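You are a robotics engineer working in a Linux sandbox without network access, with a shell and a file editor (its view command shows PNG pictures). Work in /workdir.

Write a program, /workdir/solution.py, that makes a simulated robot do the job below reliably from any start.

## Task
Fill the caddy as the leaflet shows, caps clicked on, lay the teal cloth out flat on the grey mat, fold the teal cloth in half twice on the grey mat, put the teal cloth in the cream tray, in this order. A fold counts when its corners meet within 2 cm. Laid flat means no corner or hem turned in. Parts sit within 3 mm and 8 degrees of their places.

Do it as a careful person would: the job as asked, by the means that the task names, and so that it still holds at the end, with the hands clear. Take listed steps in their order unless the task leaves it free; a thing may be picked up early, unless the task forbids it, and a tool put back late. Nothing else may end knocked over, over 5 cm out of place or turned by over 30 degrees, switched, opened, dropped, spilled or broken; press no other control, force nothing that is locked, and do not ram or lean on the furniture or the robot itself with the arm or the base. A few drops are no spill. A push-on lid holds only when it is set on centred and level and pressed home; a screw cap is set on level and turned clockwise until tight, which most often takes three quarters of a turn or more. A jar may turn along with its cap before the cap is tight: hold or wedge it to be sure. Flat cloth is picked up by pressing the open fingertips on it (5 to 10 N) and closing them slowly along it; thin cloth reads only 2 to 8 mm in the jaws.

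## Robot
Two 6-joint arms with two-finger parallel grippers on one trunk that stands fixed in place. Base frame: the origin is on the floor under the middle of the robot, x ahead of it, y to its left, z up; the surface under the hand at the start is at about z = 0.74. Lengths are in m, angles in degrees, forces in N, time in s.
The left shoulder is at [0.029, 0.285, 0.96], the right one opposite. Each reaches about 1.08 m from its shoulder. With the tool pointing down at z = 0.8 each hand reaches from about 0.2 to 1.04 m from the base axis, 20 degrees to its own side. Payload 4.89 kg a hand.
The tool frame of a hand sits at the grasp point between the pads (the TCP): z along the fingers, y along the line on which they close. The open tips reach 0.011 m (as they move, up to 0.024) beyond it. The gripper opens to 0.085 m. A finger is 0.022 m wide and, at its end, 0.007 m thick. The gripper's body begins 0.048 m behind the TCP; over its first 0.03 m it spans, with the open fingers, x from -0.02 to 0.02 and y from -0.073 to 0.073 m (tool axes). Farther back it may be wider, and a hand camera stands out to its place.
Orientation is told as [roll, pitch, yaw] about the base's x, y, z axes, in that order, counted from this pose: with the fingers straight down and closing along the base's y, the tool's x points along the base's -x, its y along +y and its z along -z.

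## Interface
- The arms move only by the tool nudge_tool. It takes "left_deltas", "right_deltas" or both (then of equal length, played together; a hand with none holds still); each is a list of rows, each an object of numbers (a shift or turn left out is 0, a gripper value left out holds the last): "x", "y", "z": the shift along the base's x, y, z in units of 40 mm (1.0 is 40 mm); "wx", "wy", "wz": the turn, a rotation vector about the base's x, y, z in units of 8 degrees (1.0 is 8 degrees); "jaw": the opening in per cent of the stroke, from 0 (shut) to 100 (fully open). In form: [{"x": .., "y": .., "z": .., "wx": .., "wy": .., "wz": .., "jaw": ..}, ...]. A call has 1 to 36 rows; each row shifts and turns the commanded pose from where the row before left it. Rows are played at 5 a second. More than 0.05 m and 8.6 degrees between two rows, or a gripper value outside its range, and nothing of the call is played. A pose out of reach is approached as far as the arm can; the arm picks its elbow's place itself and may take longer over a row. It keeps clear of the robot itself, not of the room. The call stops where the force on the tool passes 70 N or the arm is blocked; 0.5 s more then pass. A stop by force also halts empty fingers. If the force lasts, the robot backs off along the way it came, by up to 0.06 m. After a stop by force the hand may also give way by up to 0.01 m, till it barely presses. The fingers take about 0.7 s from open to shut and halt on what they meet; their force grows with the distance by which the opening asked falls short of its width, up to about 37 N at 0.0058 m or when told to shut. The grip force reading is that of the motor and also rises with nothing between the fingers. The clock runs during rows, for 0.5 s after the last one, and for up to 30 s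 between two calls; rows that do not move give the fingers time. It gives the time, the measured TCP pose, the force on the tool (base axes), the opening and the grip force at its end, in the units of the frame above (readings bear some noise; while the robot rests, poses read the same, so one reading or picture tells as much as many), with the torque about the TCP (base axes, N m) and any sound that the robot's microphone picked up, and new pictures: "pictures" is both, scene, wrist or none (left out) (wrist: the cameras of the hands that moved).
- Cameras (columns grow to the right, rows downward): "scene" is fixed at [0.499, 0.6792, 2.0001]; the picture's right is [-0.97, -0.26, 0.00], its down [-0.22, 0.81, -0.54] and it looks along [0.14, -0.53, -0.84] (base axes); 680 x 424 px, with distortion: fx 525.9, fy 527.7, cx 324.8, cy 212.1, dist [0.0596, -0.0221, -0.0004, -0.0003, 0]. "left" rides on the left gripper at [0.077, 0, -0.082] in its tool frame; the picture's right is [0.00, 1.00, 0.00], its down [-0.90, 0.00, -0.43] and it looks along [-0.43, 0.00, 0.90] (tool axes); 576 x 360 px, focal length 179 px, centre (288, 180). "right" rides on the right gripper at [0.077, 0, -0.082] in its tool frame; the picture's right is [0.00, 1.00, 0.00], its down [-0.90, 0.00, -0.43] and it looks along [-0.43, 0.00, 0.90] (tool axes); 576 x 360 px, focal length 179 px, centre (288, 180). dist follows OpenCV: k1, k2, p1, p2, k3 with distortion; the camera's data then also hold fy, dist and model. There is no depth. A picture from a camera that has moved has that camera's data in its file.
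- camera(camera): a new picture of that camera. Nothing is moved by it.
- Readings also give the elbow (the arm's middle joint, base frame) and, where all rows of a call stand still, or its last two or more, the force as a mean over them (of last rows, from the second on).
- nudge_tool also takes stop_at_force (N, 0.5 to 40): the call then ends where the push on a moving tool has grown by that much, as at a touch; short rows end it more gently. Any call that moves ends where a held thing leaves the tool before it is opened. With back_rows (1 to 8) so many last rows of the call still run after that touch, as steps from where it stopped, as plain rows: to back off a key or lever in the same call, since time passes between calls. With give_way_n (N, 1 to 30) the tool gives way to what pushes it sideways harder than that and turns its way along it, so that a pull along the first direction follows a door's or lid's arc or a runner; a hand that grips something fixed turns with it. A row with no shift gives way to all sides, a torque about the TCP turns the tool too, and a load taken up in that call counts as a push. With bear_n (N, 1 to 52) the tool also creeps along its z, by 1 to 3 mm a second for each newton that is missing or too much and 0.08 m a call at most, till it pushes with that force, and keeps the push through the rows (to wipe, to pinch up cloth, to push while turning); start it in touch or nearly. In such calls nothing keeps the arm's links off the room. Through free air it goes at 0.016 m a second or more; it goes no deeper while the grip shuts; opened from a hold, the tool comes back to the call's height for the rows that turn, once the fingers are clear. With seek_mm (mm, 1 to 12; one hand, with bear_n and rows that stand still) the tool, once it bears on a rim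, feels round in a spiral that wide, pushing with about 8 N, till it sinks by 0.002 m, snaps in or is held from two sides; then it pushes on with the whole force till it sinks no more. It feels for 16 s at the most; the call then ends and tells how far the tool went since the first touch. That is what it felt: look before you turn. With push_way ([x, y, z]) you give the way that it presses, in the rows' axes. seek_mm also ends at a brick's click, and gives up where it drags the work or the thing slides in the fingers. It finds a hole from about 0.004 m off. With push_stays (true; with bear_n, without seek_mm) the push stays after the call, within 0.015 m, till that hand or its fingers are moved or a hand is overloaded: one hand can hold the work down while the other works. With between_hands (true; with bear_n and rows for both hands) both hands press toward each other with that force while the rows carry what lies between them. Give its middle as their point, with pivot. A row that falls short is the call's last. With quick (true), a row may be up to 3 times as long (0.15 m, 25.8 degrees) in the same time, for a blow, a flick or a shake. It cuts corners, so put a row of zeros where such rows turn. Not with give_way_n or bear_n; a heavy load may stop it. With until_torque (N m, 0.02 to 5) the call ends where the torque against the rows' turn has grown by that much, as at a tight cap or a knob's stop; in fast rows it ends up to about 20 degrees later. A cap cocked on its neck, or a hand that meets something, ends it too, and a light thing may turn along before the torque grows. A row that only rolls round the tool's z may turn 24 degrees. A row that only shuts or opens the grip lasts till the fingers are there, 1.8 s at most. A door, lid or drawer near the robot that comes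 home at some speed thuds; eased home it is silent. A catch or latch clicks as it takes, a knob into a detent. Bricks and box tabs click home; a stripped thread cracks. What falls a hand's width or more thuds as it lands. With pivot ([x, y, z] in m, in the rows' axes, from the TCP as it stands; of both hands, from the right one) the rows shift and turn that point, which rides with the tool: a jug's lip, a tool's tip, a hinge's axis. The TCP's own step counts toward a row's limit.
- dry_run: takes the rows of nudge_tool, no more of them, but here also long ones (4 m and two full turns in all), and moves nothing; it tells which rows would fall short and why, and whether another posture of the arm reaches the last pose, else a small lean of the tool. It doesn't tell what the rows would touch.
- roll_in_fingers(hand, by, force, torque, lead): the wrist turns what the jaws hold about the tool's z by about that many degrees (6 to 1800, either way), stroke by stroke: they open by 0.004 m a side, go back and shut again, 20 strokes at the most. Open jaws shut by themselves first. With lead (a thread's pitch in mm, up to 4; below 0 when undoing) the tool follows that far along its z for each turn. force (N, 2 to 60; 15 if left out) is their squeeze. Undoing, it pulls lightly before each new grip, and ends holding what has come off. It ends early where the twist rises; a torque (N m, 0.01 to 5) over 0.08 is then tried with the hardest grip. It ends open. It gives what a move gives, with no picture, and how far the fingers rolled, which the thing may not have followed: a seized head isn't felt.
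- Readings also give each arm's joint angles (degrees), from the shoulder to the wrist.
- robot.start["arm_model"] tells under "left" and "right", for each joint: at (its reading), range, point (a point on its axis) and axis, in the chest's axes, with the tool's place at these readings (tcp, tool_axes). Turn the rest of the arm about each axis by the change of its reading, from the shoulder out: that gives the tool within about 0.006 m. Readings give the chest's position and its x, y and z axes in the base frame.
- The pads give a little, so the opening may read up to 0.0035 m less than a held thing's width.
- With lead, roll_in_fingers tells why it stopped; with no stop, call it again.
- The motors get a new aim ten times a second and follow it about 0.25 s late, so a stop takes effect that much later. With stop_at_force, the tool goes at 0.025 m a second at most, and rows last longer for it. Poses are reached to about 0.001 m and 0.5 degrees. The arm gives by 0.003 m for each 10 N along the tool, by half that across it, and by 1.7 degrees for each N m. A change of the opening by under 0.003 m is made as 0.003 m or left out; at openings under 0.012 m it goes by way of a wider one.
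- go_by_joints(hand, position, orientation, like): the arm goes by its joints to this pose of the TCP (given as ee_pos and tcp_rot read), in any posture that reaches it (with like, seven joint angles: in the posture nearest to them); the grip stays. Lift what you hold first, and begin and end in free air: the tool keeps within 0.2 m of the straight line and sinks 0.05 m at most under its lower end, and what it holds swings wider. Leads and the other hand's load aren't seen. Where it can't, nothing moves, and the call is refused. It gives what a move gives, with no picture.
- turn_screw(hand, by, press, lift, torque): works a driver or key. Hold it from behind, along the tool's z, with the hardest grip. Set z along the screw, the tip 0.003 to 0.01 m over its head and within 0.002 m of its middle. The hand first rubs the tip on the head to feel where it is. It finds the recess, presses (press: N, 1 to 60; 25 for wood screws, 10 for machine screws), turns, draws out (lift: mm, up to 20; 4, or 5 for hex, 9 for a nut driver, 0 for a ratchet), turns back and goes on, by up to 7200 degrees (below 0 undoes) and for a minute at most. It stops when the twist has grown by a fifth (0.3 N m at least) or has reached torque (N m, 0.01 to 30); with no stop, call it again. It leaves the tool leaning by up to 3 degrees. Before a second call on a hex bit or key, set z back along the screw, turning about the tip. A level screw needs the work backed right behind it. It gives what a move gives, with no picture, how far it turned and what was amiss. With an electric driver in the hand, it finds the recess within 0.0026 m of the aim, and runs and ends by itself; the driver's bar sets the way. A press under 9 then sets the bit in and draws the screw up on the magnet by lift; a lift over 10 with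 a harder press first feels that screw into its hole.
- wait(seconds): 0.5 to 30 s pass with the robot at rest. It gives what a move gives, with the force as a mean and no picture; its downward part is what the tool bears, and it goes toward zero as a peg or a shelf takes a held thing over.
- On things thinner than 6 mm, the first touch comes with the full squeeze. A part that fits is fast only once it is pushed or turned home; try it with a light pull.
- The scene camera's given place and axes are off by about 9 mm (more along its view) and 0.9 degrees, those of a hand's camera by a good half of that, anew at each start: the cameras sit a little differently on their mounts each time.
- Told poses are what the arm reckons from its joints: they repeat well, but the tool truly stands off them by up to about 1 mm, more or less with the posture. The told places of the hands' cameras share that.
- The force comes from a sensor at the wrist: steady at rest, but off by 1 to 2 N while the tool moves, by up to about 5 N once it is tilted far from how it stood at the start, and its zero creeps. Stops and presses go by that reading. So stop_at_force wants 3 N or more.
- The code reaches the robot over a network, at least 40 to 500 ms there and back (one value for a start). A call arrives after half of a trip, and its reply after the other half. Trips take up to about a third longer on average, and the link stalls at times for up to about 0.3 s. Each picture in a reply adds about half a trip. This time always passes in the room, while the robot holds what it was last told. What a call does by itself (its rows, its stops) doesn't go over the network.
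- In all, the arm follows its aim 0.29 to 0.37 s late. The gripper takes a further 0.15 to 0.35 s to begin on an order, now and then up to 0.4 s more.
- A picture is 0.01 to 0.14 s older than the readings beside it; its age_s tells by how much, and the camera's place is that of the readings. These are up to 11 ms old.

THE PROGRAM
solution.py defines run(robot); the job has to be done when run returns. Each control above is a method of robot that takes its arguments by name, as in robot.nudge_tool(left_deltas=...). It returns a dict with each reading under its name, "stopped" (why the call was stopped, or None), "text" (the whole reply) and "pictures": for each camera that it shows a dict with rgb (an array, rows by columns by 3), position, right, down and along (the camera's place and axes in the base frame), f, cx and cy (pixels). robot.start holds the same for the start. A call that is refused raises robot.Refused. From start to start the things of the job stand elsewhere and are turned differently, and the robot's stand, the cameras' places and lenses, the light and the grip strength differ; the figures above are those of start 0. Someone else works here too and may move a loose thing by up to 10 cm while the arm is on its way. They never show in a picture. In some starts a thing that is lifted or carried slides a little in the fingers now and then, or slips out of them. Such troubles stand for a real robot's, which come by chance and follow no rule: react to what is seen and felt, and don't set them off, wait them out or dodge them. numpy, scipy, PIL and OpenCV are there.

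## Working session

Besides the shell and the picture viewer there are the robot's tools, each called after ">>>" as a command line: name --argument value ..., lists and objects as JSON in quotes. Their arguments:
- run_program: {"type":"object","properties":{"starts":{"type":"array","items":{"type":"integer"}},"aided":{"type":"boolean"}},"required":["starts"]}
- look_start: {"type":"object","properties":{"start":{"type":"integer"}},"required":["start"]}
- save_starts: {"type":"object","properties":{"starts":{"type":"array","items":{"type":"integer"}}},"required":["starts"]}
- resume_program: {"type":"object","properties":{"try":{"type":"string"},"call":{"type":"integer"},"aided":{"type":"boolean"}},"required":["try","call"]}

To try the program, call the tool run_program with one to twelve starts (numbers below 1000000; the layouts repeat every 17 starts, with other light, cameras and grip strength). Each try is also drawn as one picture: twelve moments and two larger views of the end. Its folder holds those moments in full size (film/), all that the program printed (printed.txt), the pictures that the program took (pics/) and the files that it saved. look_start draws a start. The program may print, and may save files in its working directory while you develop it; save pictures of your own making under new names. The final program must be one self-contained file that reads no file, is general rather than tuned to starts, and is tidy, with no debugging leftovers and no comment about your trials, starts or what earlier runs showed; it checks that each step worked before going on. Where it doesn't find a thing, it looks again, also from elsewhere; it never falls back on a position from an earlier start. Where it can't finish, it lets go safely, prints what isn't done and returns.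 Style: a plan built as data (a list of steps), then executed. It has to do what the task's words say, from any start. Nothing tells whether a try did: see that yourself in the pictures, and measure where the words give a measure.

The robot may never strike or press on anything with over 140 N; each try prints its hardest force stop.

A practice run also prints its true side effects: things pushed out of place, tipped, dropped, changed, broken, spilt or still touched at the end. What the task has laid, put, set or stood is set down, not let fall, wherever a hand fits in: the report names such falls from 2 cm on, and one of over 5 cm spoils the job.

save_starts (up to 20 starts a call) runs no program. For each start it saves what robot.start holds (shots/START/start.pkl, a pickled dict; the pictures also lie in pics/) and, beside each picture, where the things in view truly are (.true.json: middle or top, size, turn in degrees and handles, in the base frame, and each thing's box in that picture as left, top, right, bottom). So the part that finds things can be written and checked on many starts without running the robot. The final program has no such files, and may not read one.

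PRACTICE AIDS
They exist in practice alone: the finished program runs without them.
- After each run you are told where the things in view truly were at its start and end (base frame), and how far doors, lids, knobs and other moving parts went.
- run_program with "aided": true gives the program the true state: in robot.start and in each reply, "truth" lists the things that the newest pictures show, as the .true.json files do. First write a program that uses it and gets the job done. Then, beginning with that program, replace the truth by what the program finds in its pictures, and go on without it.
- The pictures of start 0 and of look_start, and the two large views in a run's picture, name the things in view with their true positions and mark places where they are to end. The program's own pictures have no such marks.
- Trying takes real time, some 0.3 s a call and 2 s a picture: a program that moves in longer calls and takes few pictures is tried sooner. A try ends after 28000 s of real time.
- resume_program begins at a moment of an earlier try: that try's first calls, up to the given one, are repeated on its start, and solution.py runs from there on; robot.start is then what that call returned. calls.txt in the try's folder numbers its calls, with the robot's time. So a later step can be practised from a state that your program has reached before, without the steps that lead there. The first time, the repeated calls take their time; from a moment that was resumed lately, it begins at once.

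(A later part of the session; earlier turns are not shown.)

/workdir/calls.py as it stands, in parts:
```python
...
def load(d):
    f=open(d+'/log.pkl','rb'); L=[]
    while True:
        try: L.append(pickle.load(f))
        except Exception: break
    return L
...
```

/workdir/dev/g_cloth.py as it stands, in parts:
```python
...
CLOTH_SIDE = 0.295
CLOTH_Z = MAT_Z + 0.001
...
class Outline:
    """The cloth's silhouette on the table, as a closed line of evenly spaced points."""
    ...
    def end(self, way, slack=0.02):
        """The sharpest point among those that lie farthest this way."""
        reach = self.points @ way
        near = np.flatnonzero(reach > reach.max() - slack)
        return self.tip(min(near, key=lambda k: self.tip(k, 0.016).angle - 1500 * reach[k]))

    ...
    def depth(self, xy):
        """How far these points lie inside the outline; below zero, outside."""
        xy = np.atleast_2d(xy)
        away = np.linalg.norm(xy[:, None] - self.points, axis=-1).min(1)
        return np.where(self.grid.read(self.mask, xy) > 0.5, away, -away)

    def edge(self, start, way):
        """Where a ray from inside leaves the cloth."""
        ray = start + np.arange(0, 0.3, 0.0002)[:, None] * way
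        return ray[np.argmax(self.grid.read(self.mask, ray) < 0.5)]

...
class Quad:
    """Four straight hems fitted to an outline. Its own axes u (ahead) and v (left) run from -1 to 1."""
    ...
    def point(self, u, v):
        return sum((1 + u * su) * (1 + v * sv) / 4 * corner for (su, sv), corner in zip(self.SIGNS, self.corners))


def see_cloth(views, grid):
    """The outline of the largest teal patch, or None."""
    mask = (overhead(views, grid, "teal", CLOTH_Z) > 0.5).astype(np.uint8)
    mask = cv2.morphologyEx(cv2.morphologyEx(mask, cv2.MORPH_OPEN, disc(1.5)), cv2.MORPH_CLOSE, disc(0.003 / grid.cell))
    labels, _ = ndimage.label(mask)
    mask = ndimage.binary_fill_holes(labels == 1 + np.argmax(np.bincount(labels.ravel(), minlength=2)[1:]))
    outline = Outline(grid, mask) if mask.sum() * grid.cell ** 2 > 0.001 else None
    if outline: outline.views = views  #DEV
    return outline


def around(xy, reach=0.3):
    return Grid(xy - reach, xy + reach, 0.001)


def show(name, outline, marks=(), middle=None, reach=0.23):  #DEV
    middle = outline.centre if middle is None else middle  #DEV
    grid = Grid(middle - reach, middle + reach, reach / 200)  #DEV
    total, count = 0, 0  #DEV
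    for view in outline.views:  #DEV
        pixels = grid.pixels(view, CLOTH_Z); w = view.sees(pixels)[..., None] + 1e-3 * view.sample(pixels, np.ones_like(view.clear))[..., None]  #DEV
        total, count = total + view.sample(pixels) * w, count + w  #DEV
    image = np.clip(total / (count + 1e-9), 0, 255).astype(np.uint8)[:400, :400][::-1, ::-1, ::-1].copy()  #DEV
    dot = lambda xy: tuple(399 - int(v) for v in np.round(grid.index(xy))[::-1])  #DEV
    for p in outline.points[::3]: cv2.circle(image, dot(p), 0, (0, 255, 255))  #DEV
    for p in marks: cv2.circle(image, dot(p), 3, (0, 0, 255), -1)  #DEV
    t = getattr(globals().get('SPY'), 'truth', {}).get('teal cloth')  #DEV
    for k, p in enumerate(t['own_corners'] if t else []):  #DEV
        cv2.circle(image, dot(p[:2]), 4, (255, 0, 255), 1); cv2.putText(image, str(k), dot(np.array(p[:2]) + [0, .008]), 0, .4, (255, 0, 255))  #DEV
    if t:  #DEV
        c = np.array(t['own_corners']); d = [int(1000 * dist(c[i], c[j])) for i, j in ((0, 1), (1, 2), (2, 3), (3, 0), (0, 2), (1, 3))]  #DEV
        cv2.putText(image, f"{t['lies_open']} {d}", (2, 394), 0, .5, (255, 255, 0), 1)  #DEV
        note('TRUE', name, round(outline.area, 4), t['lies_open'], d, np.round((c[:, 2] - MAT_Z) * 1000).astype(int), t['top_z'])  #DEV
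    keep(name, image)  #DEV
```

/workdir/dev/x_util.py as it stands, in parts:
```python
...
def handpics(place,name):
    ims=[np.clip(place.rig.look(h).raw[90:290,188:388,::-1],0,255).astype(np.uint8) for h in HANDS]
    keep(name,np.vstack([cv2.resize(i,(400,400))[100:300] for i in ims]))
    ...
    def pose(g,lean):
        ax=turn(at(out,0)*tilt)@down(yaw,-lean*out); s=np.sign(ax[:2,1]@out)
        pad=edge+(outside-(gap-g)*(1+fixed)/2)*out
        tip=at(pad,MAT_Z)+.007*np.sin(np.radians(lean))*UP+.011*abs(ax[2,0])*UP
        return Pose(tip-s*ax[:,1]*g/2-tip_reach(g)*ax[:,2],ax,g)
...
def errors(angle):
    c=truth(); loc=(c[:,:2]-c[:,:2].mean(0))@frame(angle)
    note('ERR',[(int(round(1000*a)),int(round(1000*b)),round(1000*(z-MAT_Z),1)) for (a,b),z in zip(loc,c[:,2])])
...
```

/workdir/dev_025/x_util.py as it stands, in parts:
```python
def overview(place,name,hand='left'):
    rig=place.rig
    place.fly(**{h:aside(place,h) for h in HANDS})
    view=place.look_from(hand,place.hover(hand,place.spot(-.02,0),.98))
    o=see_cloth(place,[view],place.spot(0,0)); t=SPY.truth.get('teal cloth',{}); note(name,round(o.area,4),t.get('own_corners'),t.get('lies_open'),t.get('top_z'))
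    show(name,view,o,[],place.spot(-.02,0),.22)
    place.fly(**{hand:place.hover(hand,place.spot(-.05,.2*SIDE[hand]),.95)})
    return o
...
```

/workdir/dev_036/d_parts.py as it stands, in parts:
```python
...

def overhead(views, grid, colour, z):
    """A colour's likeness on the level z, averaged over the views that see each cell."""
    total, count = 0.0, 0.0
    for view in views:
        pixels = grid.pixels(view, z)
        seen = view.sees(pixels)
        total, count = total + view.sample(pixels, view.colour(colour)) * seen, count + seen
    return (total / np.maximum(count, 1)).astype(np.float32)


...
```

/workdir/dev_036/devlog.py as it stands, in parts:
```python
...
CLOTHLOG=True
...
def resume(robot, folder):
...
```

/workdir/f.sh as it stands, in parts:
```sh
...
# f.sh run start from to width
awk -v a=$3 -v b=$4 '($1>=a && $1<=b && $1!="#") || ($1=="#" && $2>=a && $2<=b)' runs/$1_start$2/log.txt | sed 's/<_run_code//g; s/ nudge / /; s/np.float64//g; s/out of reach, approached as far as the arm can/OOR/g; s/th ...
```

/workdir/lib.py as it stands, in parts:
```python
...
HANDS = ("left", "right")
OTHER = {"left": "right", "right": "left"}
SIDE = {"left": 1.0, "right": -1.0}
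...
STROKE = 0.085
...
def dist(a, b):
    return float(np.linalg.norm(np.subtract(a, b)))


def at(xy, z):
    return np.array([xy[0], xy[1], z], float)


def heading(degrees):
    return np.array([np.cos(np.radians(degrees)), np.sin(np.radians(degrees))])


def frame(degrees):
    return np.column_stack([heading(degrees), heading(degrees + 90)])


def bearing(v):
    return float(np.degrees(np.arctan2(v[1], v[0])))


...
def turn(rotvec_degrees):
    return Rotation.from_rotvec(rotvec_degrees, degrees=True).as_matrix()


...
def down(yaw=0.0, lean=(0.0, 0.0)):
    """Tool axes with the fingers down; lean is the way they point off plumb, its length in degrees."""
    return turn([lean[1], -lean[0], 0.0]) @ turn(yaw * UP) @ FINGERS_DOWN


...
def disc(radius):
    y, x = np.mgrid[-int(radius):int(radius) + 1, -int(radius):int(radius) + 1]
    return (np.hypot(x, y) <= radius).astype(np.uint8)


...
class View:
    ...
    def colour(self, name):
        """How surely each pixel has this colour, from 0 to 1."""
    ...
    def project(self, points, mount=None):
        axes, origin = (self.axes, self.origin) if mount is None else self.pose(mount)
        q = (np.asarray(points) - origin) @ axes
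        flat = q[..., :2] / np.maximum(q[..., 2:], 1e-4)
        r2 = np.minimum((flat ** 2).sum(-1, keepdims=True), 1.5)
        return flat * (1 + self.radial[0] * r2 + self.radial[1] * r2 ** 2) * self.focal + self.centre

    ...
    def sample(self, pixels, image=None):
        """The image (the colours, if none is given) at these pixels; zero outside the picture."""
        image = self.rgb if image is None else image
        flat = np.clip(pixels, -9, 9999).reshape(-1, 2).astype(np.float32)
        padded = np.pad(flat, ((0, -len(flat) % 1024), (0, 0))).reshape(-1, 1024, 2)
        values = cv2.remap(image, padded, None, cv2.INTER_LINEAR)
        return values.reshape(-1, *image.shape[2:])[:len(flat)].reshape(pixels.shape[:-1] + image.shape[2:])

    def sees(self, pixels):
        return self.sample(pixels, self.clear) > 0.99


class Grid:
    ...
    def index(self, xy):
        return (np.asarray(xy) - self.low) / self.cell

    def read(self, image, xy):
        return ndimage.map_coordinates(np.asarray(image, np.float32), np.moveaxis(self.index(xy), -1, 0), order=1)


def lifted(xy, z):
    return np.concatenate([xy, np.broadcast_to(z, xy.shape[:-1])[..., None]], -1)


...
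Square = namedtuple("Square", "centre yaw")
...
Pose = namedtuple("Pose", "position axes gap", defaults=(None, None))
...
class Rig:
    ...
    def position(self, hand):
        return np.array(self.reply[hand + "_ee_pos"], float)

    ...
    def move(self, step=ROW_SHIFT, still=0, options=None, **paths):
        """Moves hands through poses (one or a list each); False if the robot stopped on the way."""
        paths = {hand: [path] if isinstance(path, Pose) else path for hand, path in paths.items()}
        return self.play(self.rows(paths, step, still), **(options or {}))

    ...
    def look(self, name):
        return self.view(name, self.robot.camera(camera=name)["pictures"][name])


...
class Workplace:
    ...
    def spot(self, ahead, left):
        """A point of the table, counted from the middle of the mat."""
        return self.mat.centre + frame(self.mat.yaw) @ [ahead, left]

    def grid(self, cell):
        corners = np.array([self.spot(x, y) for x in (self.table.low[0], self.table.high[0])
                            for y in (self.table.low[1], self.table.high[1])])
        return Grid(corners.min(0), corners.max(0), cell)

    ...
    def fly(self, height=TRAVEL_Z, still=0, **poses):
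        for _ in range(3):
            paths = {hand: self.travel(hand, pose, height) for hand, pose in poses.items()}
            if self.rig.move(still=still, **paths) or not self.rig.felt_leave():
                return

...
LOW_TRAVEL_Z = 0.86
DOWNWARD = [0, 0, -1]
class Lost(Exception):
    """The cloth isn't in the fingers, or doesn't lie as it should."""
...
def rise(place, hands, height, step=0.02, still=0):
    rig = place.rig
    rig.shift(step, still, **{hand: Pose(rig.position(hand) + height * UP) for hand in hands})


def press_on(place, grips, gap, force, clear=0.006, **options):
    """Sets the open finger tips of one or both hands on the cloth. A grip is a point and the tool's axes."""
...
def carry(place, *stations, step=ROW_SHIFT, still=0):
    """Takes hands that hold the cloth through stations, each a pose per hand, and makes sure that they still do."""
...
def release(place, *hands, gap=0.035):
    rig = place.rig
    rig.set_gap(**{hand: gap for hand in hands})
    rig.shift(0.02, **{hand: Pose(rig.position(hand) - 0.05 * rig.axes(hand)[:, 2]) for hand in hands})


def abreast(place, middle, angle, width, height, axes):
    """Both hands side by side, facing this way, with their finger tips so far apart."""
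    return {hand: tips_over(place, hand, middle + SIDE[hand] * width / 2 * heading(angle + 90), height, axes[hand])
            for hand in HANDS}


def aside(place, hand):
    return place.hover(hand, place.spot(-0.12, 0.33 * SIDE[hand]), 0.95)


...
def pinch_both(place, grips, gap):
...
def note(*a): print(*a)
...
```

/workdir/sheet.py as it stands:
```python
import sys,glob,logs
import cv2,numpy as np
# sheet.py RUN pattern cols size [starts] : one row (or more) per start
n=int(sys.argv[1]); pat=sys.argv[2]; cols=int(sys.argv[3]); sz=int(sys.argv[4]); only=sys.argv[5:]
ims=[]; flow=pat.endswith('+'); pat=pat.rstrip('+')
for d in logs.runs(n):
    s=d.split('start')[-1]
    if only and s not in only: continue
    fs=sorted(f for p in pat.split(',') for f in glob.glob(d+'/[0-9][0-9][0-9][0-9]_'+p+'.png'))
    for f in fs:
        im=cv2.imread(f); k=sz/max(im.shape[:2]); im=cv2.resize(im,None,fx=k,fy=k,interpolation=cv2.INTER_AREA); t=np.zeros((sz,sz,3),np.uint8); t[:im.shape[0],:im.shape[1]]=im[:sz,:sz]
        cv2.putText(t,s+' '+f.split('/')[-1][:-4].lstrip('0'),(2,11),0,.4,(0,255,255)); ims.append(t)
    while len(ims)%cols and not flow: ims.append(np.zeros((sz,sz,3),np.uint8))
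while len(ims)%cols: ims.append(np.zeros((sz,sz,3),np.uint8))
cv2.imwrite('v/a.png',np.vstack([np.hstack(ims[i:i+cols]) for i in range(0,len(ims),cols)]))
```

View /workdir/v/a.png

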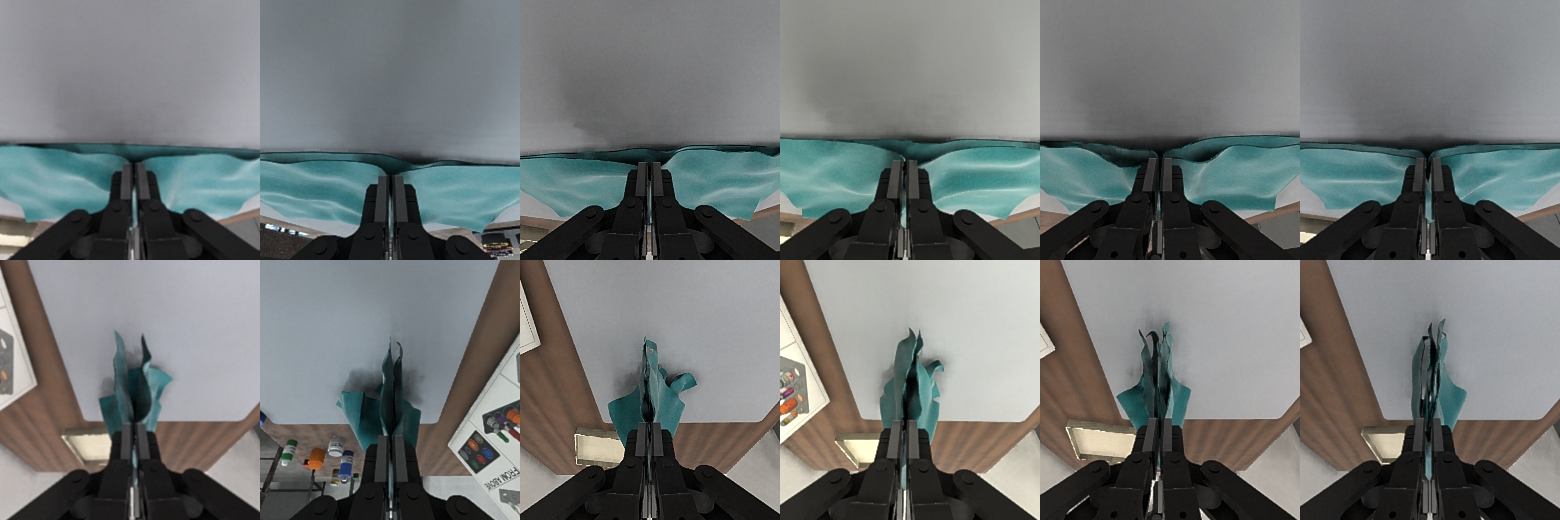

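View /workdir/v/b.png

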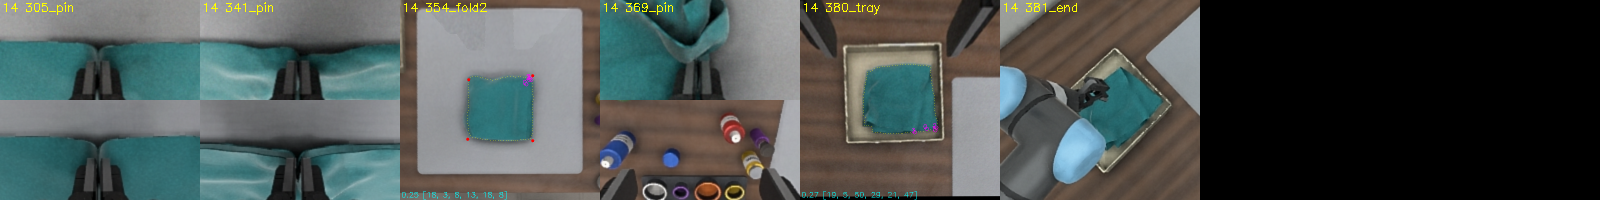

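```bash
cd /workdir; cp -r dev dev_037; python3 - <<'E'
import re
p='dev/d_parts.py'; s=open(p).read()
s=s.replace('''def overhead(views, grid, colour, z):
    """A colour's likeness on the level z, averaged over the views that see each cell."""
    total, count = 0.0, 0.0
    for view in views:
        pixels = grid.pixels(view, z)
        seen = view.sees(pixels)
        total, count = total + view.sample(pixels, view.colour(colour)) * seen, count + seen
    return (total / np.maximum(count, 1)).astype(np.float32)
''','''def overhead(views, grid, colour, z, favour=0):
    """A colour's likeness on the level z, averaged over the views that see each cell; favour is that of near ones."""
    total, count = 0.0, 0.0
    for view in views:
        pixels = grid.pixels(view, z)
        weight = view.sees(pixels) / np.linalg.norm(lifted(grid.xy, z) - view.origin, axis=-1) ** favour
        total, count = total + view.sample(pixels, view.colour(colour)) * weight, count + weight
    return (total / np.maximum(count, 1e-9)).astype(np.float32)
''')
open(p,'w').write(s)
p='dev/g_cloth.py'; s=open(p).read()
s=s.replace('overhead(views, grid, "teal", CLOTH_Z) > 0.5','overhead(views, grid, "teal", CLOTH_Z, 12) > 0.5')
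s=s.replace("+ 1e-3 * view.sample(pixels, np.ones_like(view.clear))[..., None]  #DEV","+ 1e-6 * view.sample(pixels, np.ones_like(view.clear))[..., None]; w = w / np.linalg.norm(lifted(grid.xy, CLOTH_Z) - view.origin, axis=-1)[..., None] ** 12  #DEV")
open(p,'w').write(s)
E
cat > dev/j_fold.py <<'E'
# ---------------------------------------------------------------- folding the cloth

SPLAY = 25
TURN = 60
BARED = 0.0065
INSIDE = 0.001  #DEV


def facing(angle, splay=0.0, tilt=0.0):
    """Tool axes for two hands that hold a fold between them: cameras outward, fingers closing across the fold."""
    return {hand: turn(at(heading(angle + 90), 0) * -tilt) @ down(angle - 90 * SIDE[hand],
                                                                  -SIDE[hand] * splay * heading(angle + 90))
            for hand in HANDS}


def fold_along(place, spots, gap, splay, angle, end, drag):
    """Lifts the cloth by the line between two spots, so that it hangs doubled, and lays it down facing this way
    with that line at the given end. The half that was nearer to the robot comes to lie underneath."""
    middle, width = sum(spots.values()) / 2, dist(*spots.values())
    first, way = bearing(spots["left"] - spots["right"]) - 90, heading(angle)
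    place.fly(LOW_TRAVEL_Z, **abreast(place, middle, first, 0.26, 0.11, facing(first, splay)))
    pinch_both(place, {hand: (spots[hand], axes) for hand, axes in facing(first, splay).items()}, gap)
    handpics(place, 'pin')  #DEV
    start = end + (0.14 + drag) * way
    carry(place, abreast(place, middle, first, width, 0.175, facing(first, splay)),
          *(abreast(place, middle + share * (start - middle), first + share * (angle - first), width, 0.165,
                    facing(first + share * (angle - first), splay)) for share in (0.5, 1.0)), step=0.02, still=1)
    place.rig.look('scene'); errors(angle)  #DEV
    carry(place, abreast(place, end + drag * way, angle, width, 0.03, facing(angle, splay, 20 - splay / 2)), step=0.015)
    low, tilted = 0.008 + splay / 6000, facing(angle, splay, 30 - splay / 2)
    carry(place, abreast(place, end + (drag - 0.015) * way, angle, width, low, tilted),
          abreast(place, end, angle, width, low, tilted), step=0.008, still=1)
    release(place, *HANDS, gap=0.026)


def shade_width(views, outline, first, last, out):
    """How wide the lower layer shows where the outline is crossed this way from a line inside it.

    It lies in the upper layer's shade, so the cloth turns darker in one step."""
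    view = min(views, key=lambda v: dist(v.origin[:2], (first + last) / 2))
    steps = np.arange(-0.026, 0.002, 0.00025)
    edges = np.array([outline.edge(xy, out) for xy in np.linspace(first, last, 25)])
    green = view.sample(view.project(lifted(edges[:, None] + steps[:, None] * out, CLOTH_Z)))[..., 1]
    profiles = np.log(ndimage.uniform_filter1d(green, 5, axis=0) + 1)
    fall = profiles[:, :-10] - profiles[:, 10:]
    return float(np.median(np.where(fall.max(1) > 0.08, -steps[5:-5][fall.argmax(1)], 0.0)))


class Strip:
    """The cloth folded once, its open edge ahead, and how far its lower layer shows there and at the two ends."""

    def __init__(self, place, centre, angle):
        rig, out = place.rig, heading(angle)
        poses = abreast(place, centre + 0.05 * out, angle, 0.23, 0.085, facing(angle))
        place.fly(0.84, 2, **{hand: pose._replace(gap=STROKE) for hand, pose in poses.items()})
        views = [rig.look(hand) for hand in HANDS]
        outline = see_cloth(views, around(centre))
        if outline is None or outline.depth(centre)[0] < 0.03:
            raise Lost("the cloth isn't where it was laid")
        self.quad = quad = Quad(outline, angle)
        if abs(quad.length - CLOTH_SIDE / 2) > 0.02 or abs(quad.width - CLOTH_SIDE) > 0.03:
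            raise Lost("the first fold is askew")
        out, left = heading(quad.yaw), heading(quad.yaw + 90)

        def shows(u0, v0, u1, v1, way):
            return shade_width(views, outline, quad.point(u0, v0), quad.point(u1, v1), way)

        self.bared = {hand: shows(0.3, 0.5 * SIDE[hand], 0.3, 0.85 * SIDE[hand], out) for hand in HANDS}
        self.bared_middle = min(shows(0.3, 0.0, 0.3, 0.2 * side, out) for side in (1, -1))
        self.ends = {hand: shows(0.2, 0.6 * SIDE[hand], 0.8, 0.6 * SIDE[hand], SIDE[hand] * left) for hand in HANDS}
        reach = np.mean([(outline.edge(quad.point(0, v), out) - quad.point(1, 0)) @ out for v in np.linspace(-0.15, 0.15, 7)])
        self.hem = quad.point(1, 0) + reach * out
        note('strip', quad.sides, round(quad.yaw, 1), 'bared', np.array([self.bared['left'], self.bared_middle, self.bared['right']]) * 1000, 'ends', np.array([*self.ends.values()]) * 1000)  #DEV
        show('bare', outline, [self.hem], place.spot(-.02, 0), 0.2); errors(quad.yaw)  #DEV

    def slides(self):
        """How each hand is to slide the upper layer, ahead and left, for it to leave just a seam of the lower one bare."""
        bared = {hand: width if width > 0.0015 else -0.002 for hand, width in self.bared.items()}
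        sag = np.clip(np.mean([*bared.values()]) - self.bared_middle, 0.0, 0.004)
        ahead = {hand: width - BARED - sag for hand, width in bared.items()}
        left = 1.2 * (self.ends["left"] - self.ends["right"]) / (1 + (min(self.ends.values()) > 0.002))
        return {hand: np.array([ahead[hand], left + 0.33 * (ahead["left"] - ahead["right"])]) for hand in HANDS}


def fold_turn(place):
    """How the first fold is turned, so that the hand that is nearer to the mat has the farther way."""
    return place.mat.yaw + (TURN if place.mat.centre[1] < 0.03 else -TURN)


def fold_once(place):
    flat = Quad(overview(place), place.mat.yaw)
    spots = {hand: flat.point(0.03, SIDE[hand] * (1 - 0.04 / flat.width)) for hand in HANDS}
    angle = fold_turn(place)
    fold_along(place, spots, 0.04, 0, angle, place.spot(-0.005, 0.0) - 0.075 * heading(angle), 0.03)


def line_up_layers(place):
    """Slides the upper layer square on the lower one. A seam of that stays bare, since a pinch takes only the layers
    that the finger tips lie on."""
    rig = place.rig
    strip = Strip(place, place.spot(-0.005, 0.0), fold_turn(place))
    for count in range(6):
        slides, quad = strip.slides(), strip.quad
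        if strip.bared_middle > BARED - 0.0015 and np.abs([*slides.values()]).max() < 0.003 + 0.0007 * count:
            return strip
        note('slides', slides)  #DEV
        spots = {hand: quad.point(0.1, 0) + SIDE[hand] * 0.112 * heading(quad.yaw + 90) for hand in HANDS}
        press_on(place, {hand: (spots[hand], axes) for hand, axes in facing(quad.yaw).items()}, 0.075, 7)
        rig.move(0.003, 2, dict(bear_n=7, push_way=DOWNWARD),
                 **{hand: Pose(rig.position(hand) + at(frame(quad.yaw) @ slides[hand], 0)) for hand in HANDS})
        rise(place, HANDS, 0.03)
        strip = Strip(place, quad.centre, quad.yaw)
    if strip.bared_middle > BARED - 0.002:
        return strip
    raise Lost("the layers don't slide on each other")


def fold_again(place):
    strip = line_up_layers(place)
    out = heading(strip.quad.yaw)
    opener = "left" if fold_turn(place) > place.mat.yaw else "right"
    spots = {opener: strip.hem - (INSIDE + 0.011 * np.cos(np.radians(SPLAY))) * out,
             OTHER[opener]: strip.quad.point(-1, 0) + 0.018 * out}
    fold_along(place, {hand: spots[hand] for hand in HANDS}, 0.046, SPLAY, place.mat.yaw, place.spot(-0.1, 0.0), 0.04)
    outline = overview(place)
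    quad = Quad(outline, place.mat.yaw)
    note('quad', quad.sides, round(quad.ragged, 4), quad.lacks, round(quad.skew, 1), round(quad.yaw), quad.centre - place.mat.centre)  #DEV
    show('fold2', outline, quad.corners, place.spot(-.02, 0), 0.12); errors(place.mat.yaw)  #DEV
    if np.abs(quad.sides - CLOTH_SIDE / 2).max() > 0.025:
        raise Lost("the second fold is askew")


E
cat > dev/x_f6.py <<'E'
def run(robot):
    global CLOTHLOG; CLOTHLOG=False
    place=resume(robot,'026_start0'); rig=place.rig
    fold_once(place); fold_again(place)
E
./mk.sh dev/x_util.py dev/x_f6.py; grep -n "gaps" runs/03[23]_start0/log.txt; python3 - <<'E'
import json,glob
for s in range(17):
    t=json.load(open(f'/workdir/shots/{s}/pics/000_scene.true.json')) if glob.glob(f'/workdir/shots/{s}/pics/000_scene.true.json') else None
    if t is None: print(glob.glob(f'/workdir/shots/{s}/*/*')[:8]); break
    t=t if isinstance(t,list) else t['things']
    print(s,[(x.get('middle'),x.get('turn')) for x in t if x['name']=='cream tray'],end='; ')
E
```

```text
runs/032_start0/log.txt:19:# 14 gaps {'left': (0.0096, 34.7)}
runs/033_start0/log.txt:18:# 14 gaps {'left': (0.0035, 14.0)}
0 [(None, None), (None, None)]; 1 [(None, None)]; 2 [(None, None)]; 3 [(None, None)]; 4 [(None, None), (None, None)]; 5 [(None, None)]; 6 [(None, None)]; 7 [(None, None), (None, None)]; 8 [(None, None)]; 9 [(None, None)]; 10 [(None, None)]; 11 [(None, None)]; 12 [(None, None)]; 13 [(None, None)]; 14 [(None, None)]; 15 [(None, None), (None, None)]; 16 [(None, None), (None, None)]; 
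```

>>> resume_program --try "026_start0" --call 115 --aided true

```text
start 0: the program ran to its end; ended at 314 s after 72 calls; force stops 0; side effects: none; picture: runs/038_start0/film.png
truly, at the start (base frame, m): screen spray bottle middle [0.654, -0.381, 0.782], turned 124.0 degrees; alcohol bottle middle [0.73, -0.501, 0.777], turned -164.0 degrees; lens polish bottle middle [0.801, -0.609, 0.773], turned 133.0 degrees; swab tube middle [0.616, -0.477, 0.767], turned 176.0 degrees; air blower middle [0.594, -0.42, 0.781], turned 178.0 degrees; lens brush middle [0.623, -0.571, 0.775], turned 166.0 degrees; cleaning putty pot middle [0.713, -0.299, 0.761], turned -2.0 degrees; blue bottle cap middle [0.676, -0.571, 0.75], turned -111.0 degrees; red bottle cap middle [0.653, -0.274, 0.75], turned -124.0 degrees; green bottle cap middle [0.721, -0.375, 0.75], turned 146.0 degrees; teal cloth middle [0.644, 0.278, 0.756], its own corners [[0.587, 0.367, 0.769], [0.637, 0.315, 0.741], [0.737, 0.243, 0.741], [0.649, 0.371, 0.741]], 27% lying open; grey mat top [0.783, -0.035, 0.742], turned -90.0 degrees; cream tray top [0.931, 0.306, 0.744], turned -95.0 degrees; cleaning caddy middle [0.866, -0.375, 0.75], turned -90.0 degrees; cream tray middle [0.931, 0.306, 0.751], turned -95.0 degrees
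truly, at the end (base frame, m): screen spray bottle middle [0.654, -0.381, 0.782], turned 124.0 degrees; alcohol bottle middle [0.73, -0.501, 0.777], turned -164.0 degrees; lens polish bottle middle [0.801, -0.609, 0.773], turned 133.0 degrees; swab tube middle [0.616, -0.477, 0.767], turned 176.0 degrees; air blower middle [0.594, -0.42, 0.781], turned 178.0 degrees; lens brush middle [0.623, -0.571, 0.775], turned 166.0 degrees; cleaning putty pot middle [0.713, -0.299, 0.761], turned -2.0 degrees; blue bottle cap middle [0.676, -0.571, 0.75], turned -111.0 degrees; red bottle cap middle [0.653, -0.274, 0.75], turned -124.0 degrees; green bottle cap middle [0.721, -0.375, 0.75], turned 146.0 degrees; teal cloth middle [0.77, -0.051, 0.745], its own corners [[0.675, 0.078, 0.75], [0.927, -0.07, 0.75], [0.931, -0.068, 0.75], [0.68, 0.082, 0.747]], 51% lying open; grey mat top [0.783, -0.035, 0.742], turned -90.0 degrees; cream tray top [0.931, 0.306, 0.744], turned -95.0 degrees; leaflet middle [1.093, -0.217, 0.873], turned -102.0 degrees; cleaning caddy middle [0.866, -0.375, 0.75], turned -90.0 degrees; cream tray middle [0.931, 0.306, 0.751], turned -95.0 degrees
CRASH 
    try: _run(SPY)
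         ~~~~^^^^^
  File "solution.py", line 1810, in run
    fold_once(place); fold_again(place)
                      ~~~~~~~~~~^^^^^^^
  File "solution.py", line 1674, in fold_again
    strip = line_up_layers(place)
  File "solution.py", line 1670, in line_up_layers
    raise Lost("the layers don't slide on each other")
<run_path>.Lost: the layers don't slide on each other

real 155
```

```bash
cd /workdir; d=$(ls -d runs/* | tail -1); echo $d; grep "^#" $d/log.txt | sed 's/np.float64//g; s/array//g' | cut -c1-200; grep -E "out of reach|stopped" $d/log.txt | cut -c1-100; python3 sheet.py 38 'bare,pin,fold2+' 4 390
```

```text
runs/038_start0
# 0 Square(centre=([ 0.7817, -0.035 ]), yaw=(0.061532123655767317)) (([-0.2305, -0.6102]), ([0.4601, 0.5801])) [([-0.0048, -0.003 ,  0.0017,  0.3183, -0.0825,  0.343 ]), ([-0.0055, -0.0014, -0.0018, -
# 10 gaps {'left': (0.0023, 11.2), 'right': (0.0029, 7.6)}
# 16 ERR [(5, 149, (31.0)), (1, -143, (38.0)), (-7, -148, (38.0)), (0, 142, (31.0))]
# 24 strip [0.1729 0.3042 0.0904 0.297 ] 59.8 bared [0.75 0.   1.  ] ends [0.   6.25]
# 24 TRUE bare 0.0407 0.51 [291, 17, 290, 9, 297, 284] [ 6 17 16  3] 0.759
# 24 ERR [(6, 149, (6.0)), (5, -142, (17.0)), (-11, -148, (16.0)), (0, 142, (3.0))]
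# 24 slides {'left': ([-0.0085, -0.0075]), 'right': ([-0.0085, -0.0075])}
# 32 strip [0.1617 0.2987 0.0958 0.297 ] 59.7 bared [1.   2.25 1.75] ends [3.5  0.75]
# 32 TRUE bare 0.0394 0.51 [291, 4, 292, 4, 292, 291] [8 9 7 4] 0.754
# 32 ERR [(3, 146, (8.0)), (0, -145, (9.0)), (-3, -147, (7.0)), (0, 146, (4.0))]
# 32 slides {'left': ([-0.0085,  0.0021]), 'right': ([-0.0048,  0.0021])}
# 40 strip [0.1598 0.2962 0.1007 0.2952] 59.7 bared [5.5  2.75 4.75] ends [2.25 2.  ]
# 40 TRUE bare 0.0393 0.5 [290, 4, 292, 4, 294, 289] [8 9 7 5] 0.754
# 40 ERR [(-1, 147, (8.0)), (-1, -144, (9.0)), (-1, -148, (7.0)), (3, 145, (5.0))]
# 40 slides {'left': ([-0.0034,  0.0005]), 'right': ([-0.0041,  0.0005])}
# 48 strip [0.1609 0.297  0.1013 0.2956] 59.9 bared [6.75 2.5  5.5 ] ends [1.75 2.75]
# 48 TRUE bare 0.0396 0.5 [291, 4, 292, 6, 295, 288] [7 8 7 5] 0.755
# 48 ERR [(-2, 147, (7.0)), (-2, -144, (8.0)), (0, -148, (7.0)), (4, 144, (5.0))]
# 48 slides {'left': ([-0.0034, -0.0008]), 'right': ([-0.0046, -0.0008])}
# 56 strip [0.1599 0.2966 0.0989 0.295 ] 60.1 bared [7.   2.25 7.  ] ends [2.   2.75]
# 56 TRUE bare 0.0395 0.5 [292, 4, 292, 6, 295, 289] [7 8 8 5] 0.756
# 56 ERR [(-1, 148, (7.0)), (-3, -145, (8.0)), (0, -148, (8.0)), (4, 145, (5.0))]
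# 56 slides {'left': ([-0.0035, -0.0009]), 'right': ([-0.0035, -0.0009])}
# 64 strip [0.1607 0.2962 0.1003 0.2952] 59.9 bared [8.   2.75 7.75] ends [2.   2.75]
# 64 TRUE bare 0.0395 0.51 [291, 4, 292, 7, 294, 289] [8 8 8 5] 0.756
# 64 ERR [(-2, 147, (8.0)), (-3, -145, (8.0)), (0, -148, (8.0)), (4, 145, (5.0))]
# 64 slides {'left': ([-0.0025, -0.0008]), 'right': ([-0.0028, -0.0008])}
# 72 strip [0.1604 0.2971 0.1003 0.295 ] 60.0 bared [7.75 2.5  7.75] ends [2. 2.]
# 72 TRUE bare 0.0397 0.51 [292, 4, 292, 7, 294, 290] [8 8 8 5] 0.756
# 72 ERR [(-1, 147, (8.0)), (-4, -145, (8.0)), (0, -147, (8.0)), (5, 145, (5.0))]
# 72 Traceback (most recent call last):
```

View /workdir/v/a.png

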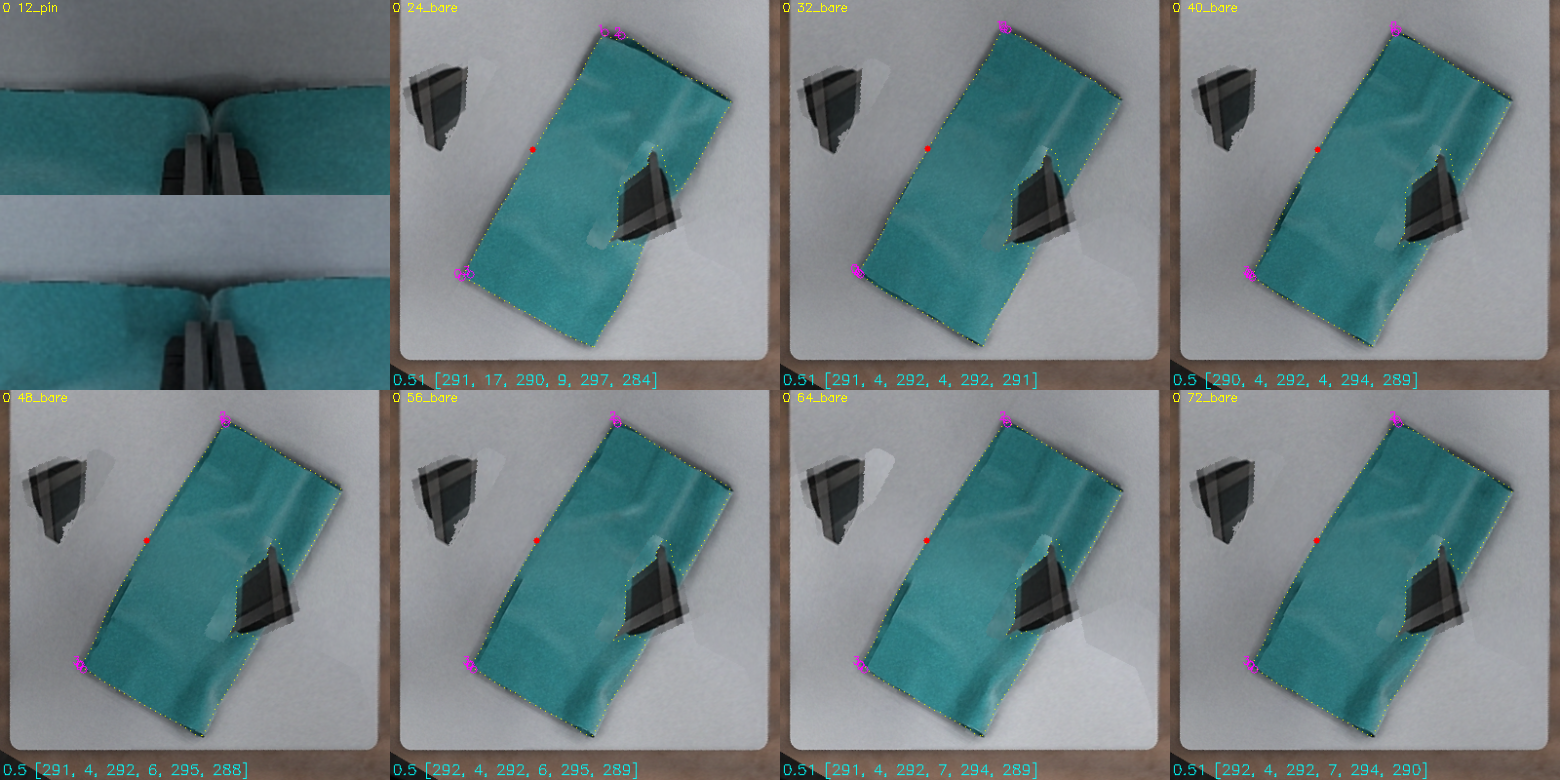

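```bash
cd /workdir; python3 - <<'E'
p='dev/g_cloth.py'; s=open(p).read()
s=s.replace('''    mask = ndimage.binary_fill_holes(labels == 1 + np.argmax(np.bincount(labels.ravel(), minlength=2)[1:]))
    outline = Outline(grid, mask) if mask.sum() * grid.cell ** 2 > 0.001 else None
    if outline: outline.views = views  #DEV
    return outline
''','''    mask = labels == 1 + np.argmax(np.bincount(labels.ravel(), minlength=2)[1:])
    if mask.sum() * grid.cell ** 2 < 0.001:
        return None
    hidden = ~np.any([view.sees(grid.pixels(view, CLOTH_Z)) for view in views], 0)
    hull = cv2.fillConvexPoly(np.zeros(mask.shape, np.uint8), cv2.convexHull(cv2.findNonZero(mask.astype(np.uint8))), 1)
    outline = Outline(grid, ndimage.binary_fill_holes(mask | (hull & cv2.dilate(hidden.astype(np.uint8), disc(3)) > 0)))
    outline.views = views  #DEV
    return outline
''')
open(p,'w').write(s)
p='dev/j_fold.py'; s=open(p).read()
a=s.index('    def slides(self):'); b=s.index('def fold_turn')
s=s[:a]+'''    def slides(self):
        """How each hand is to slide the upper layer, ahead and left, for the corners to meet."""
        ahead = {hand: (width if width > 0.0015 else -0.001) - 0.004 for hand, width in self.bared.items()}
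        left = 1.2 * (self.ends["left"] - self.ends["right"]) / (1 + (min(self.ends.values()) > 0.002))
        return {hand: np.array([ahead[hand], left]) for hand in HANDS}


def slide_layer(place, angle, spots, slides):
    """Presses on the upper layer and slides it, ahead and left, by a little more than it springs back."""
    rig = place.rig
    press_on(place, {hand: (xy, facing(angle)[hand]) for hand, xy in spots.items()}, 0.075, 7)
    rig.move(0.003, 2, dict(bear_n=7, push_way=DOWNWARD),
             **{hand: Pose(rig.position(hand) + at(frame(angle) @ (slide + np.clip(slide, -0.0025, 0.0025)), 0))
                for hand, slide in slides.items()})
    rise(place, spots, 0.03)


'''+s[b:]
a=s.index('    rig = place.rig\n    strip = Strip(place, place.spot'); b=s.index('def fold_again')
s=s[:a]+'''    strip, squared = Strip(place, place.spot(-0.005, 0.0), fold_turn(place)), 0
    for _ in range(8):
        slides, quad = strip.slides(), strip.quad
        if squared < 3 and np.abs([*slides.values()]).max() > 0.004:
            note('slides', slides)  #DEV
            spots = {hand: quad.point(0.1, 0) + SIDE[hand] * 0.112 * heading(quad.yaw + 90) for hand in HANDS}
            slide_layer(place, quad.yaw, spots, slides)
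            squared += 1
        elif not BARED - 0.001 < strip.bared_middle < BARED + 0.004:
            hand, squared = OTHER[opener(place)], 3
            place.fly(LOW_TRAVEL_Z, **{opener(place): aside(place, opener(place))})
            slide_layer(place, quad.yaw, {hand: quad.point(0.1, 0)}, {hand: np.array([strip.bared_middle - BARED - 0.001, 0.0])})
            place.fly(LOW_TRAVEL_Z, **{hand: abreast(place, quad.centre, quad.yaw, 0.26, 0.1, facing(quad.yaw))[hand]})
        else:
            return strip
        strip = Strip(place, quad.centre, quad.yaw)
    raise Lost("the layers don't slide on each other")


'''+s[b:]
s=s.replace('''    opener = "left" if fold_turn(place) > place.mat.yaw else "right"
    spots = {opener: strip.hem - (INSIDE + 0.011 * np.cos(np.radians(SPLAY))) * out,
             OTHER[opener]: strip''','''    spots = {opener(place): strip.hem - (INSIDE + 0.011 * np.cos(np.radians(SPLAY))) * out,
             OTHER[opener(place)]: strip''')
s=s.replace('''def fold_once(place):''','''def opener(place):
    """The hand on whose side the open edge lies after the first fold."""
    return "left" if fold_turn(place) > place.mat.yaw else "right"


def fold_once(place):''')
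open(p,'w').write(s)
E
./mk.sh dev/x_util.py dev/x_f6.py; cat > r.sh <<'E'
#!/bin/bash
cd /workdir; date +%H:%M; d=$(ls -d runs/* | tail -1); echo $d; grep "^#" $d/log.txt | grep -v "Square(centre\|TRUE bare" | sed 's/np.float64//g; s/array//g' | cut -c1-${2:-200}; grep -E "out of reach|stopped" $d/log.txt | sed -E 's/ [LR] \[.*(left|right) hand out of reach/ \1/' | cut -c1-200; n=${d#runs/}; python3 sheet.py $((10#${n:0:3})) "$1+" ${3:-4} ${4:-300}
E
chmod +x r.sh; python3 - <<'E'
import json,glob
for s in range(17):
    t=json.load(open(f'/workdir/shots/{s}/pics/000_scene.true.json'))
    t=t if isinstance(t,list) else t['things']
    x=[x for x in t if x['name']=='cream tray'][0]
    print(s,[v for k,v in x.items() if k in('top','middle','turned','turn_deg','yaw') or 'm'==k[-1] or 'deg' in k][:3],end='; ')
print(x)
E
```

```text
0 [[0.931, 0.306, 0.744], -95.0]; 1 [[1.049, 0.277, 0.744], -102.0]; 2 [[0.995, 0.4, 0.744], -98.0]; 3 [[1.031, 0.293, 0.744], -89.0]; 4 [[0.863, 0.361, 0.744], -89.0]; 5 [[1.012, 0.296, 0.744], -83.0]; 6 [[0.978, 0.345, 0.744], -100.0]; 7 [[0.875, 0.391, 0.744], -86.0]; 8 [[0.995, 0.37, 0.744], -91.0]; 9 [[0.999, 0.407, 0.744], -116.0]; 10 [[0.98, 0.382, 0.744], -105.0]; 11 [[0.943, 0.332, 0.744], -80.0]; 12 [[0.974, 0.402, 0.744], -107.0]; 13 [[0.915, 0.338, 0.744], -91.0]; 14 [[0.879, 0.391, 0.744], -88.0]; 15 [[0.846, 0.428, 0.744], -86.0]; 16 [[0.646, 0.337, 0.744], -107.0]; {'name': 'cream tray', 'top': [0.646, 0.337, 0.744], 'size': [0.2, 0.2], 'yaw': -107.0}
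```

>>> resume_program --try "026_start0" --call 115 --aided true

```text
start 0: the program ran to its end; ended at 362 s after 99 calls; force stops 0; side effects: none; picture: runs/039_start0/film.png
truly, at the start (base frame, m): screen spray bottle middle [0.654, -0.381, 0.782], turned 124.0 degrees; alcohol bottle middle [0.73, -0.501, 0.777], turned -164.0 degrees; lens polish bottle middle [0.801, -0.609, 0.773], turned 133.0 degrees; swab tube middle [0.616, -0.477, 0.767], turned 176.0 degrees; air blower middle [0.594, -0.42, 0.781], turned 178.0 degrees; lens brush middle [0.623, -0.571, 0.775], turned 166.0 degrees; cleaning putty pot middle [0.713, -0.299, 0.761], turned -2.0 degrees; blue bottle cap middle [0.676, -0.571, 0.75], turned -111.0 degrees; red bottle cap middle [0.653, -0.274, 0.75], turned -124.0 degrees; green bottle cap middle [0.721, -0.375, 0.75], turned 146.0 degrees; teal cloth middle [0.644, 0.278, 0.756], its own corners [[0.587, 0.367, 0.769], [0.637, 0.315, 0.741], [0.737, 0.243, 0.741], [0.649, 0.371, 0.741]], 27% lying open; grey mat top [0.783, -0.035, 0.742], turned -90.0 degrees; cream tray top [0.931, 0.306, 0.744], turned -95.0 degrees; cleaning caddy middle [0.866, -0.375, 0.75], turned -90.0 degrees; cream tray middle [0.931, 0.306, 0.751], turned -95.0 degrees
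truly, at the end (base frame, m): screen spray bottle middle [0.654, -0.381, 0.782], turned 124.0 degrees; alcohol bottle middle [0.73, -0.501, 0.777], turned -164.0 degrees; lens polish bottle middle [0.801, -0.609, 0.773], turned 133.0 degrees; swab tube middle [0.616, -0.477, 0.767], turned 176.0 degrees; air blower middle [0.594, -0.42, 0.781], turned 178.0 degrees; lens brush middle [0.623, -0.571, 0.775], turned 166.0 degrees; cleaning putty pot middle [0.713, -0.299, 0.761], turned -2.0 degrees; blue bottle cap middle [0.676, -0.571, 0.75], turned -111.0 degrees; red bottle cap middle [0.653, -0.274, 0.75], turned -124.0 degrees; green bottle cap middle [0.721, -0.375, 0.75], turned 146.0 degrees; teal cloth middle [0.774, -0.05, 0.745], its own corners [[0.691, 0.077, 0.754], [0.926, -0.064, 0.748], [0.937, -0.06, 0.75], [0.686, 0.087, 0.747]], 52% lying open; grey mat top [0.783, -0.035, 0.742], turned -90.0 degrees; cream tray top [0.931, 0.306, 0.744], turned -95.0 degrees; leaflet middle [1.093, -0.217, 0.873], turned -102.0 degrees; cleaning caddy middle [0.866, -0.375, 0.75], turned -90.0 degrees; cream tray middle [0.931, 0.306, 0.751], turned -95.0 degrees
CRASH 
    try: _run(SPY)
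         ~~~~^^^^^
  File "solution.py", line 1827, in run
    fold_once(place); fold_again(place)
                      ~~~~~~~~~~^^^^^^^
  File "solution.py", line 1692, in fold_again
    strip = line_up_layers(place)
  File "solution.py", line 1688, in line_up_layers
    raise Lost("the layers don't slide on each other")
<run_path>.Lost: the layers don't slide on each other

real 198
```

```bash
cd /workdir; ./r.sh 'bare,pin,fold2'
```

```text
06:54
runs/039_start0
# 10 gaps {'left': (0.0023, 8.4), 'right': (0.0029, 5.1)}
# 16 ERR [(4, 149, (32.0)), (0, -145, (39.0)), (0, -147, (39.0)), (-3, 143, (31.0))]
# 24 strip [0.1504 0.2948 0.1528 0.2996] 59.0 bared [0.75 0.   1.  ] ends [0. 6.]
# 24 ERR [(-2, 150, (8.0)), (3, -143, (7.0)), (1, -149, (7.0)), (-2, 143, (4.0))]
# 24 slides {'left': ([-0.005 , -0.0072]), 'right': ([-0.005 , -0.0072])}
# 33 strip [0.1479 0.2992 0.1492 0.2979] 59.3 bared [3.25 2.75 5.75] ends [8.   0.75]
# 33 ERR [(-4, 145, (13.0)), (-1, -146, (8.0)), (3, -145, (7.0)), (2, 146, (5.0))]
# 33 slides {'left': ([-0.0008,  0.0087]), 'right': ([0.0017, 0.0087])}
# 41 strip [0.1491 0.2953 0.1506 0.3009] 59.0 bared [3.75 2.5  3.25] ends [0.75 7.25]
# 41 ERR [(-8, 150, (12.0)), (4, -141, (6.0)), (3, -150, (8.0)), (0, 141, (5.0))]
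# 41 slides {'left': ([-0.0003, -0.0078]), 'right': ([-0.0008, -0.0078])}
# 49 strip [0.1497 0.3017 0.1474 0.2949] 60.1 bared [3.25 2.5  3.25] ends [5. 0.]
# 49 ERR [(-2, 146, (10.0)), (-1, -146, (8.0)), (1, -146, (6.0)), (3, 146, (5.0))]
# 59 strip [0.15   0.3004 0.1486 0.2934] 60.1 bared [3.25 2.25 4.5 ] ends [5.75 2.  ]
# 59 ERR [(-2, 144, (10.0)), (-2, -143, (8.0)), (1, -146, (7.0)), (3, 145, (5.0))]
# 69 strip [0.151  0.2994 0.1492 0.2928] 60.2 bared [3.5  2.75 8.  ] ends [8.5 3. ]
# 69 ERR [(-2, 141, (11.0)), (-3, -141, (7.0)), (1, -146, (7.0)), (4, 145, (5.0))]
# 79 strip [0.1519 0.2992 0.1511 0.2918] 60.2 bared [ 4.25  2.75 10.25] ends [8.5  3.75]
# 79 ERR [(-1, 139, (11.0)), (-4, -139, (6.0)), (1, -145, (7.0)), (4, 146, (5.0))]
# 89 strip [0.152  0.299  0.1539 0.2918] 60.1 bared [ 6.75  3.5  12.5 ] ends [10.75  5.5 ]
# 89 ERR [(-2, 137, (12.0)), (-5, -138, (6.0)), (2, -145, (7.0)), (5, 146, (5.0))]
# 99 strip [0.1531 0.299  0.1556 0.2922] 60.1 bared [ 6.25  2.25 15.  ] ends [11.5   7.25]
# 99 ERR [(-1, 137, (12.0)), (-6, -137, (6.0)), (3, -145, (8.0)), (5, 146, (5.0))]
# 99 Traceback (most recent call last):
29 265.4 nudge shift<rise  L [0.6832, 0.0065, 0.7843] [-0.1, 0.1, -31.0] F[0.5, -0.1, -0.5] g0.0751 0.1 R [0.8759, -0.1096, 0.7832] [-0.1, 0.1, 149.2] F[-0.1, 0.1, -0.4] g0.0751 0.1 stopped in row 2 (
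```

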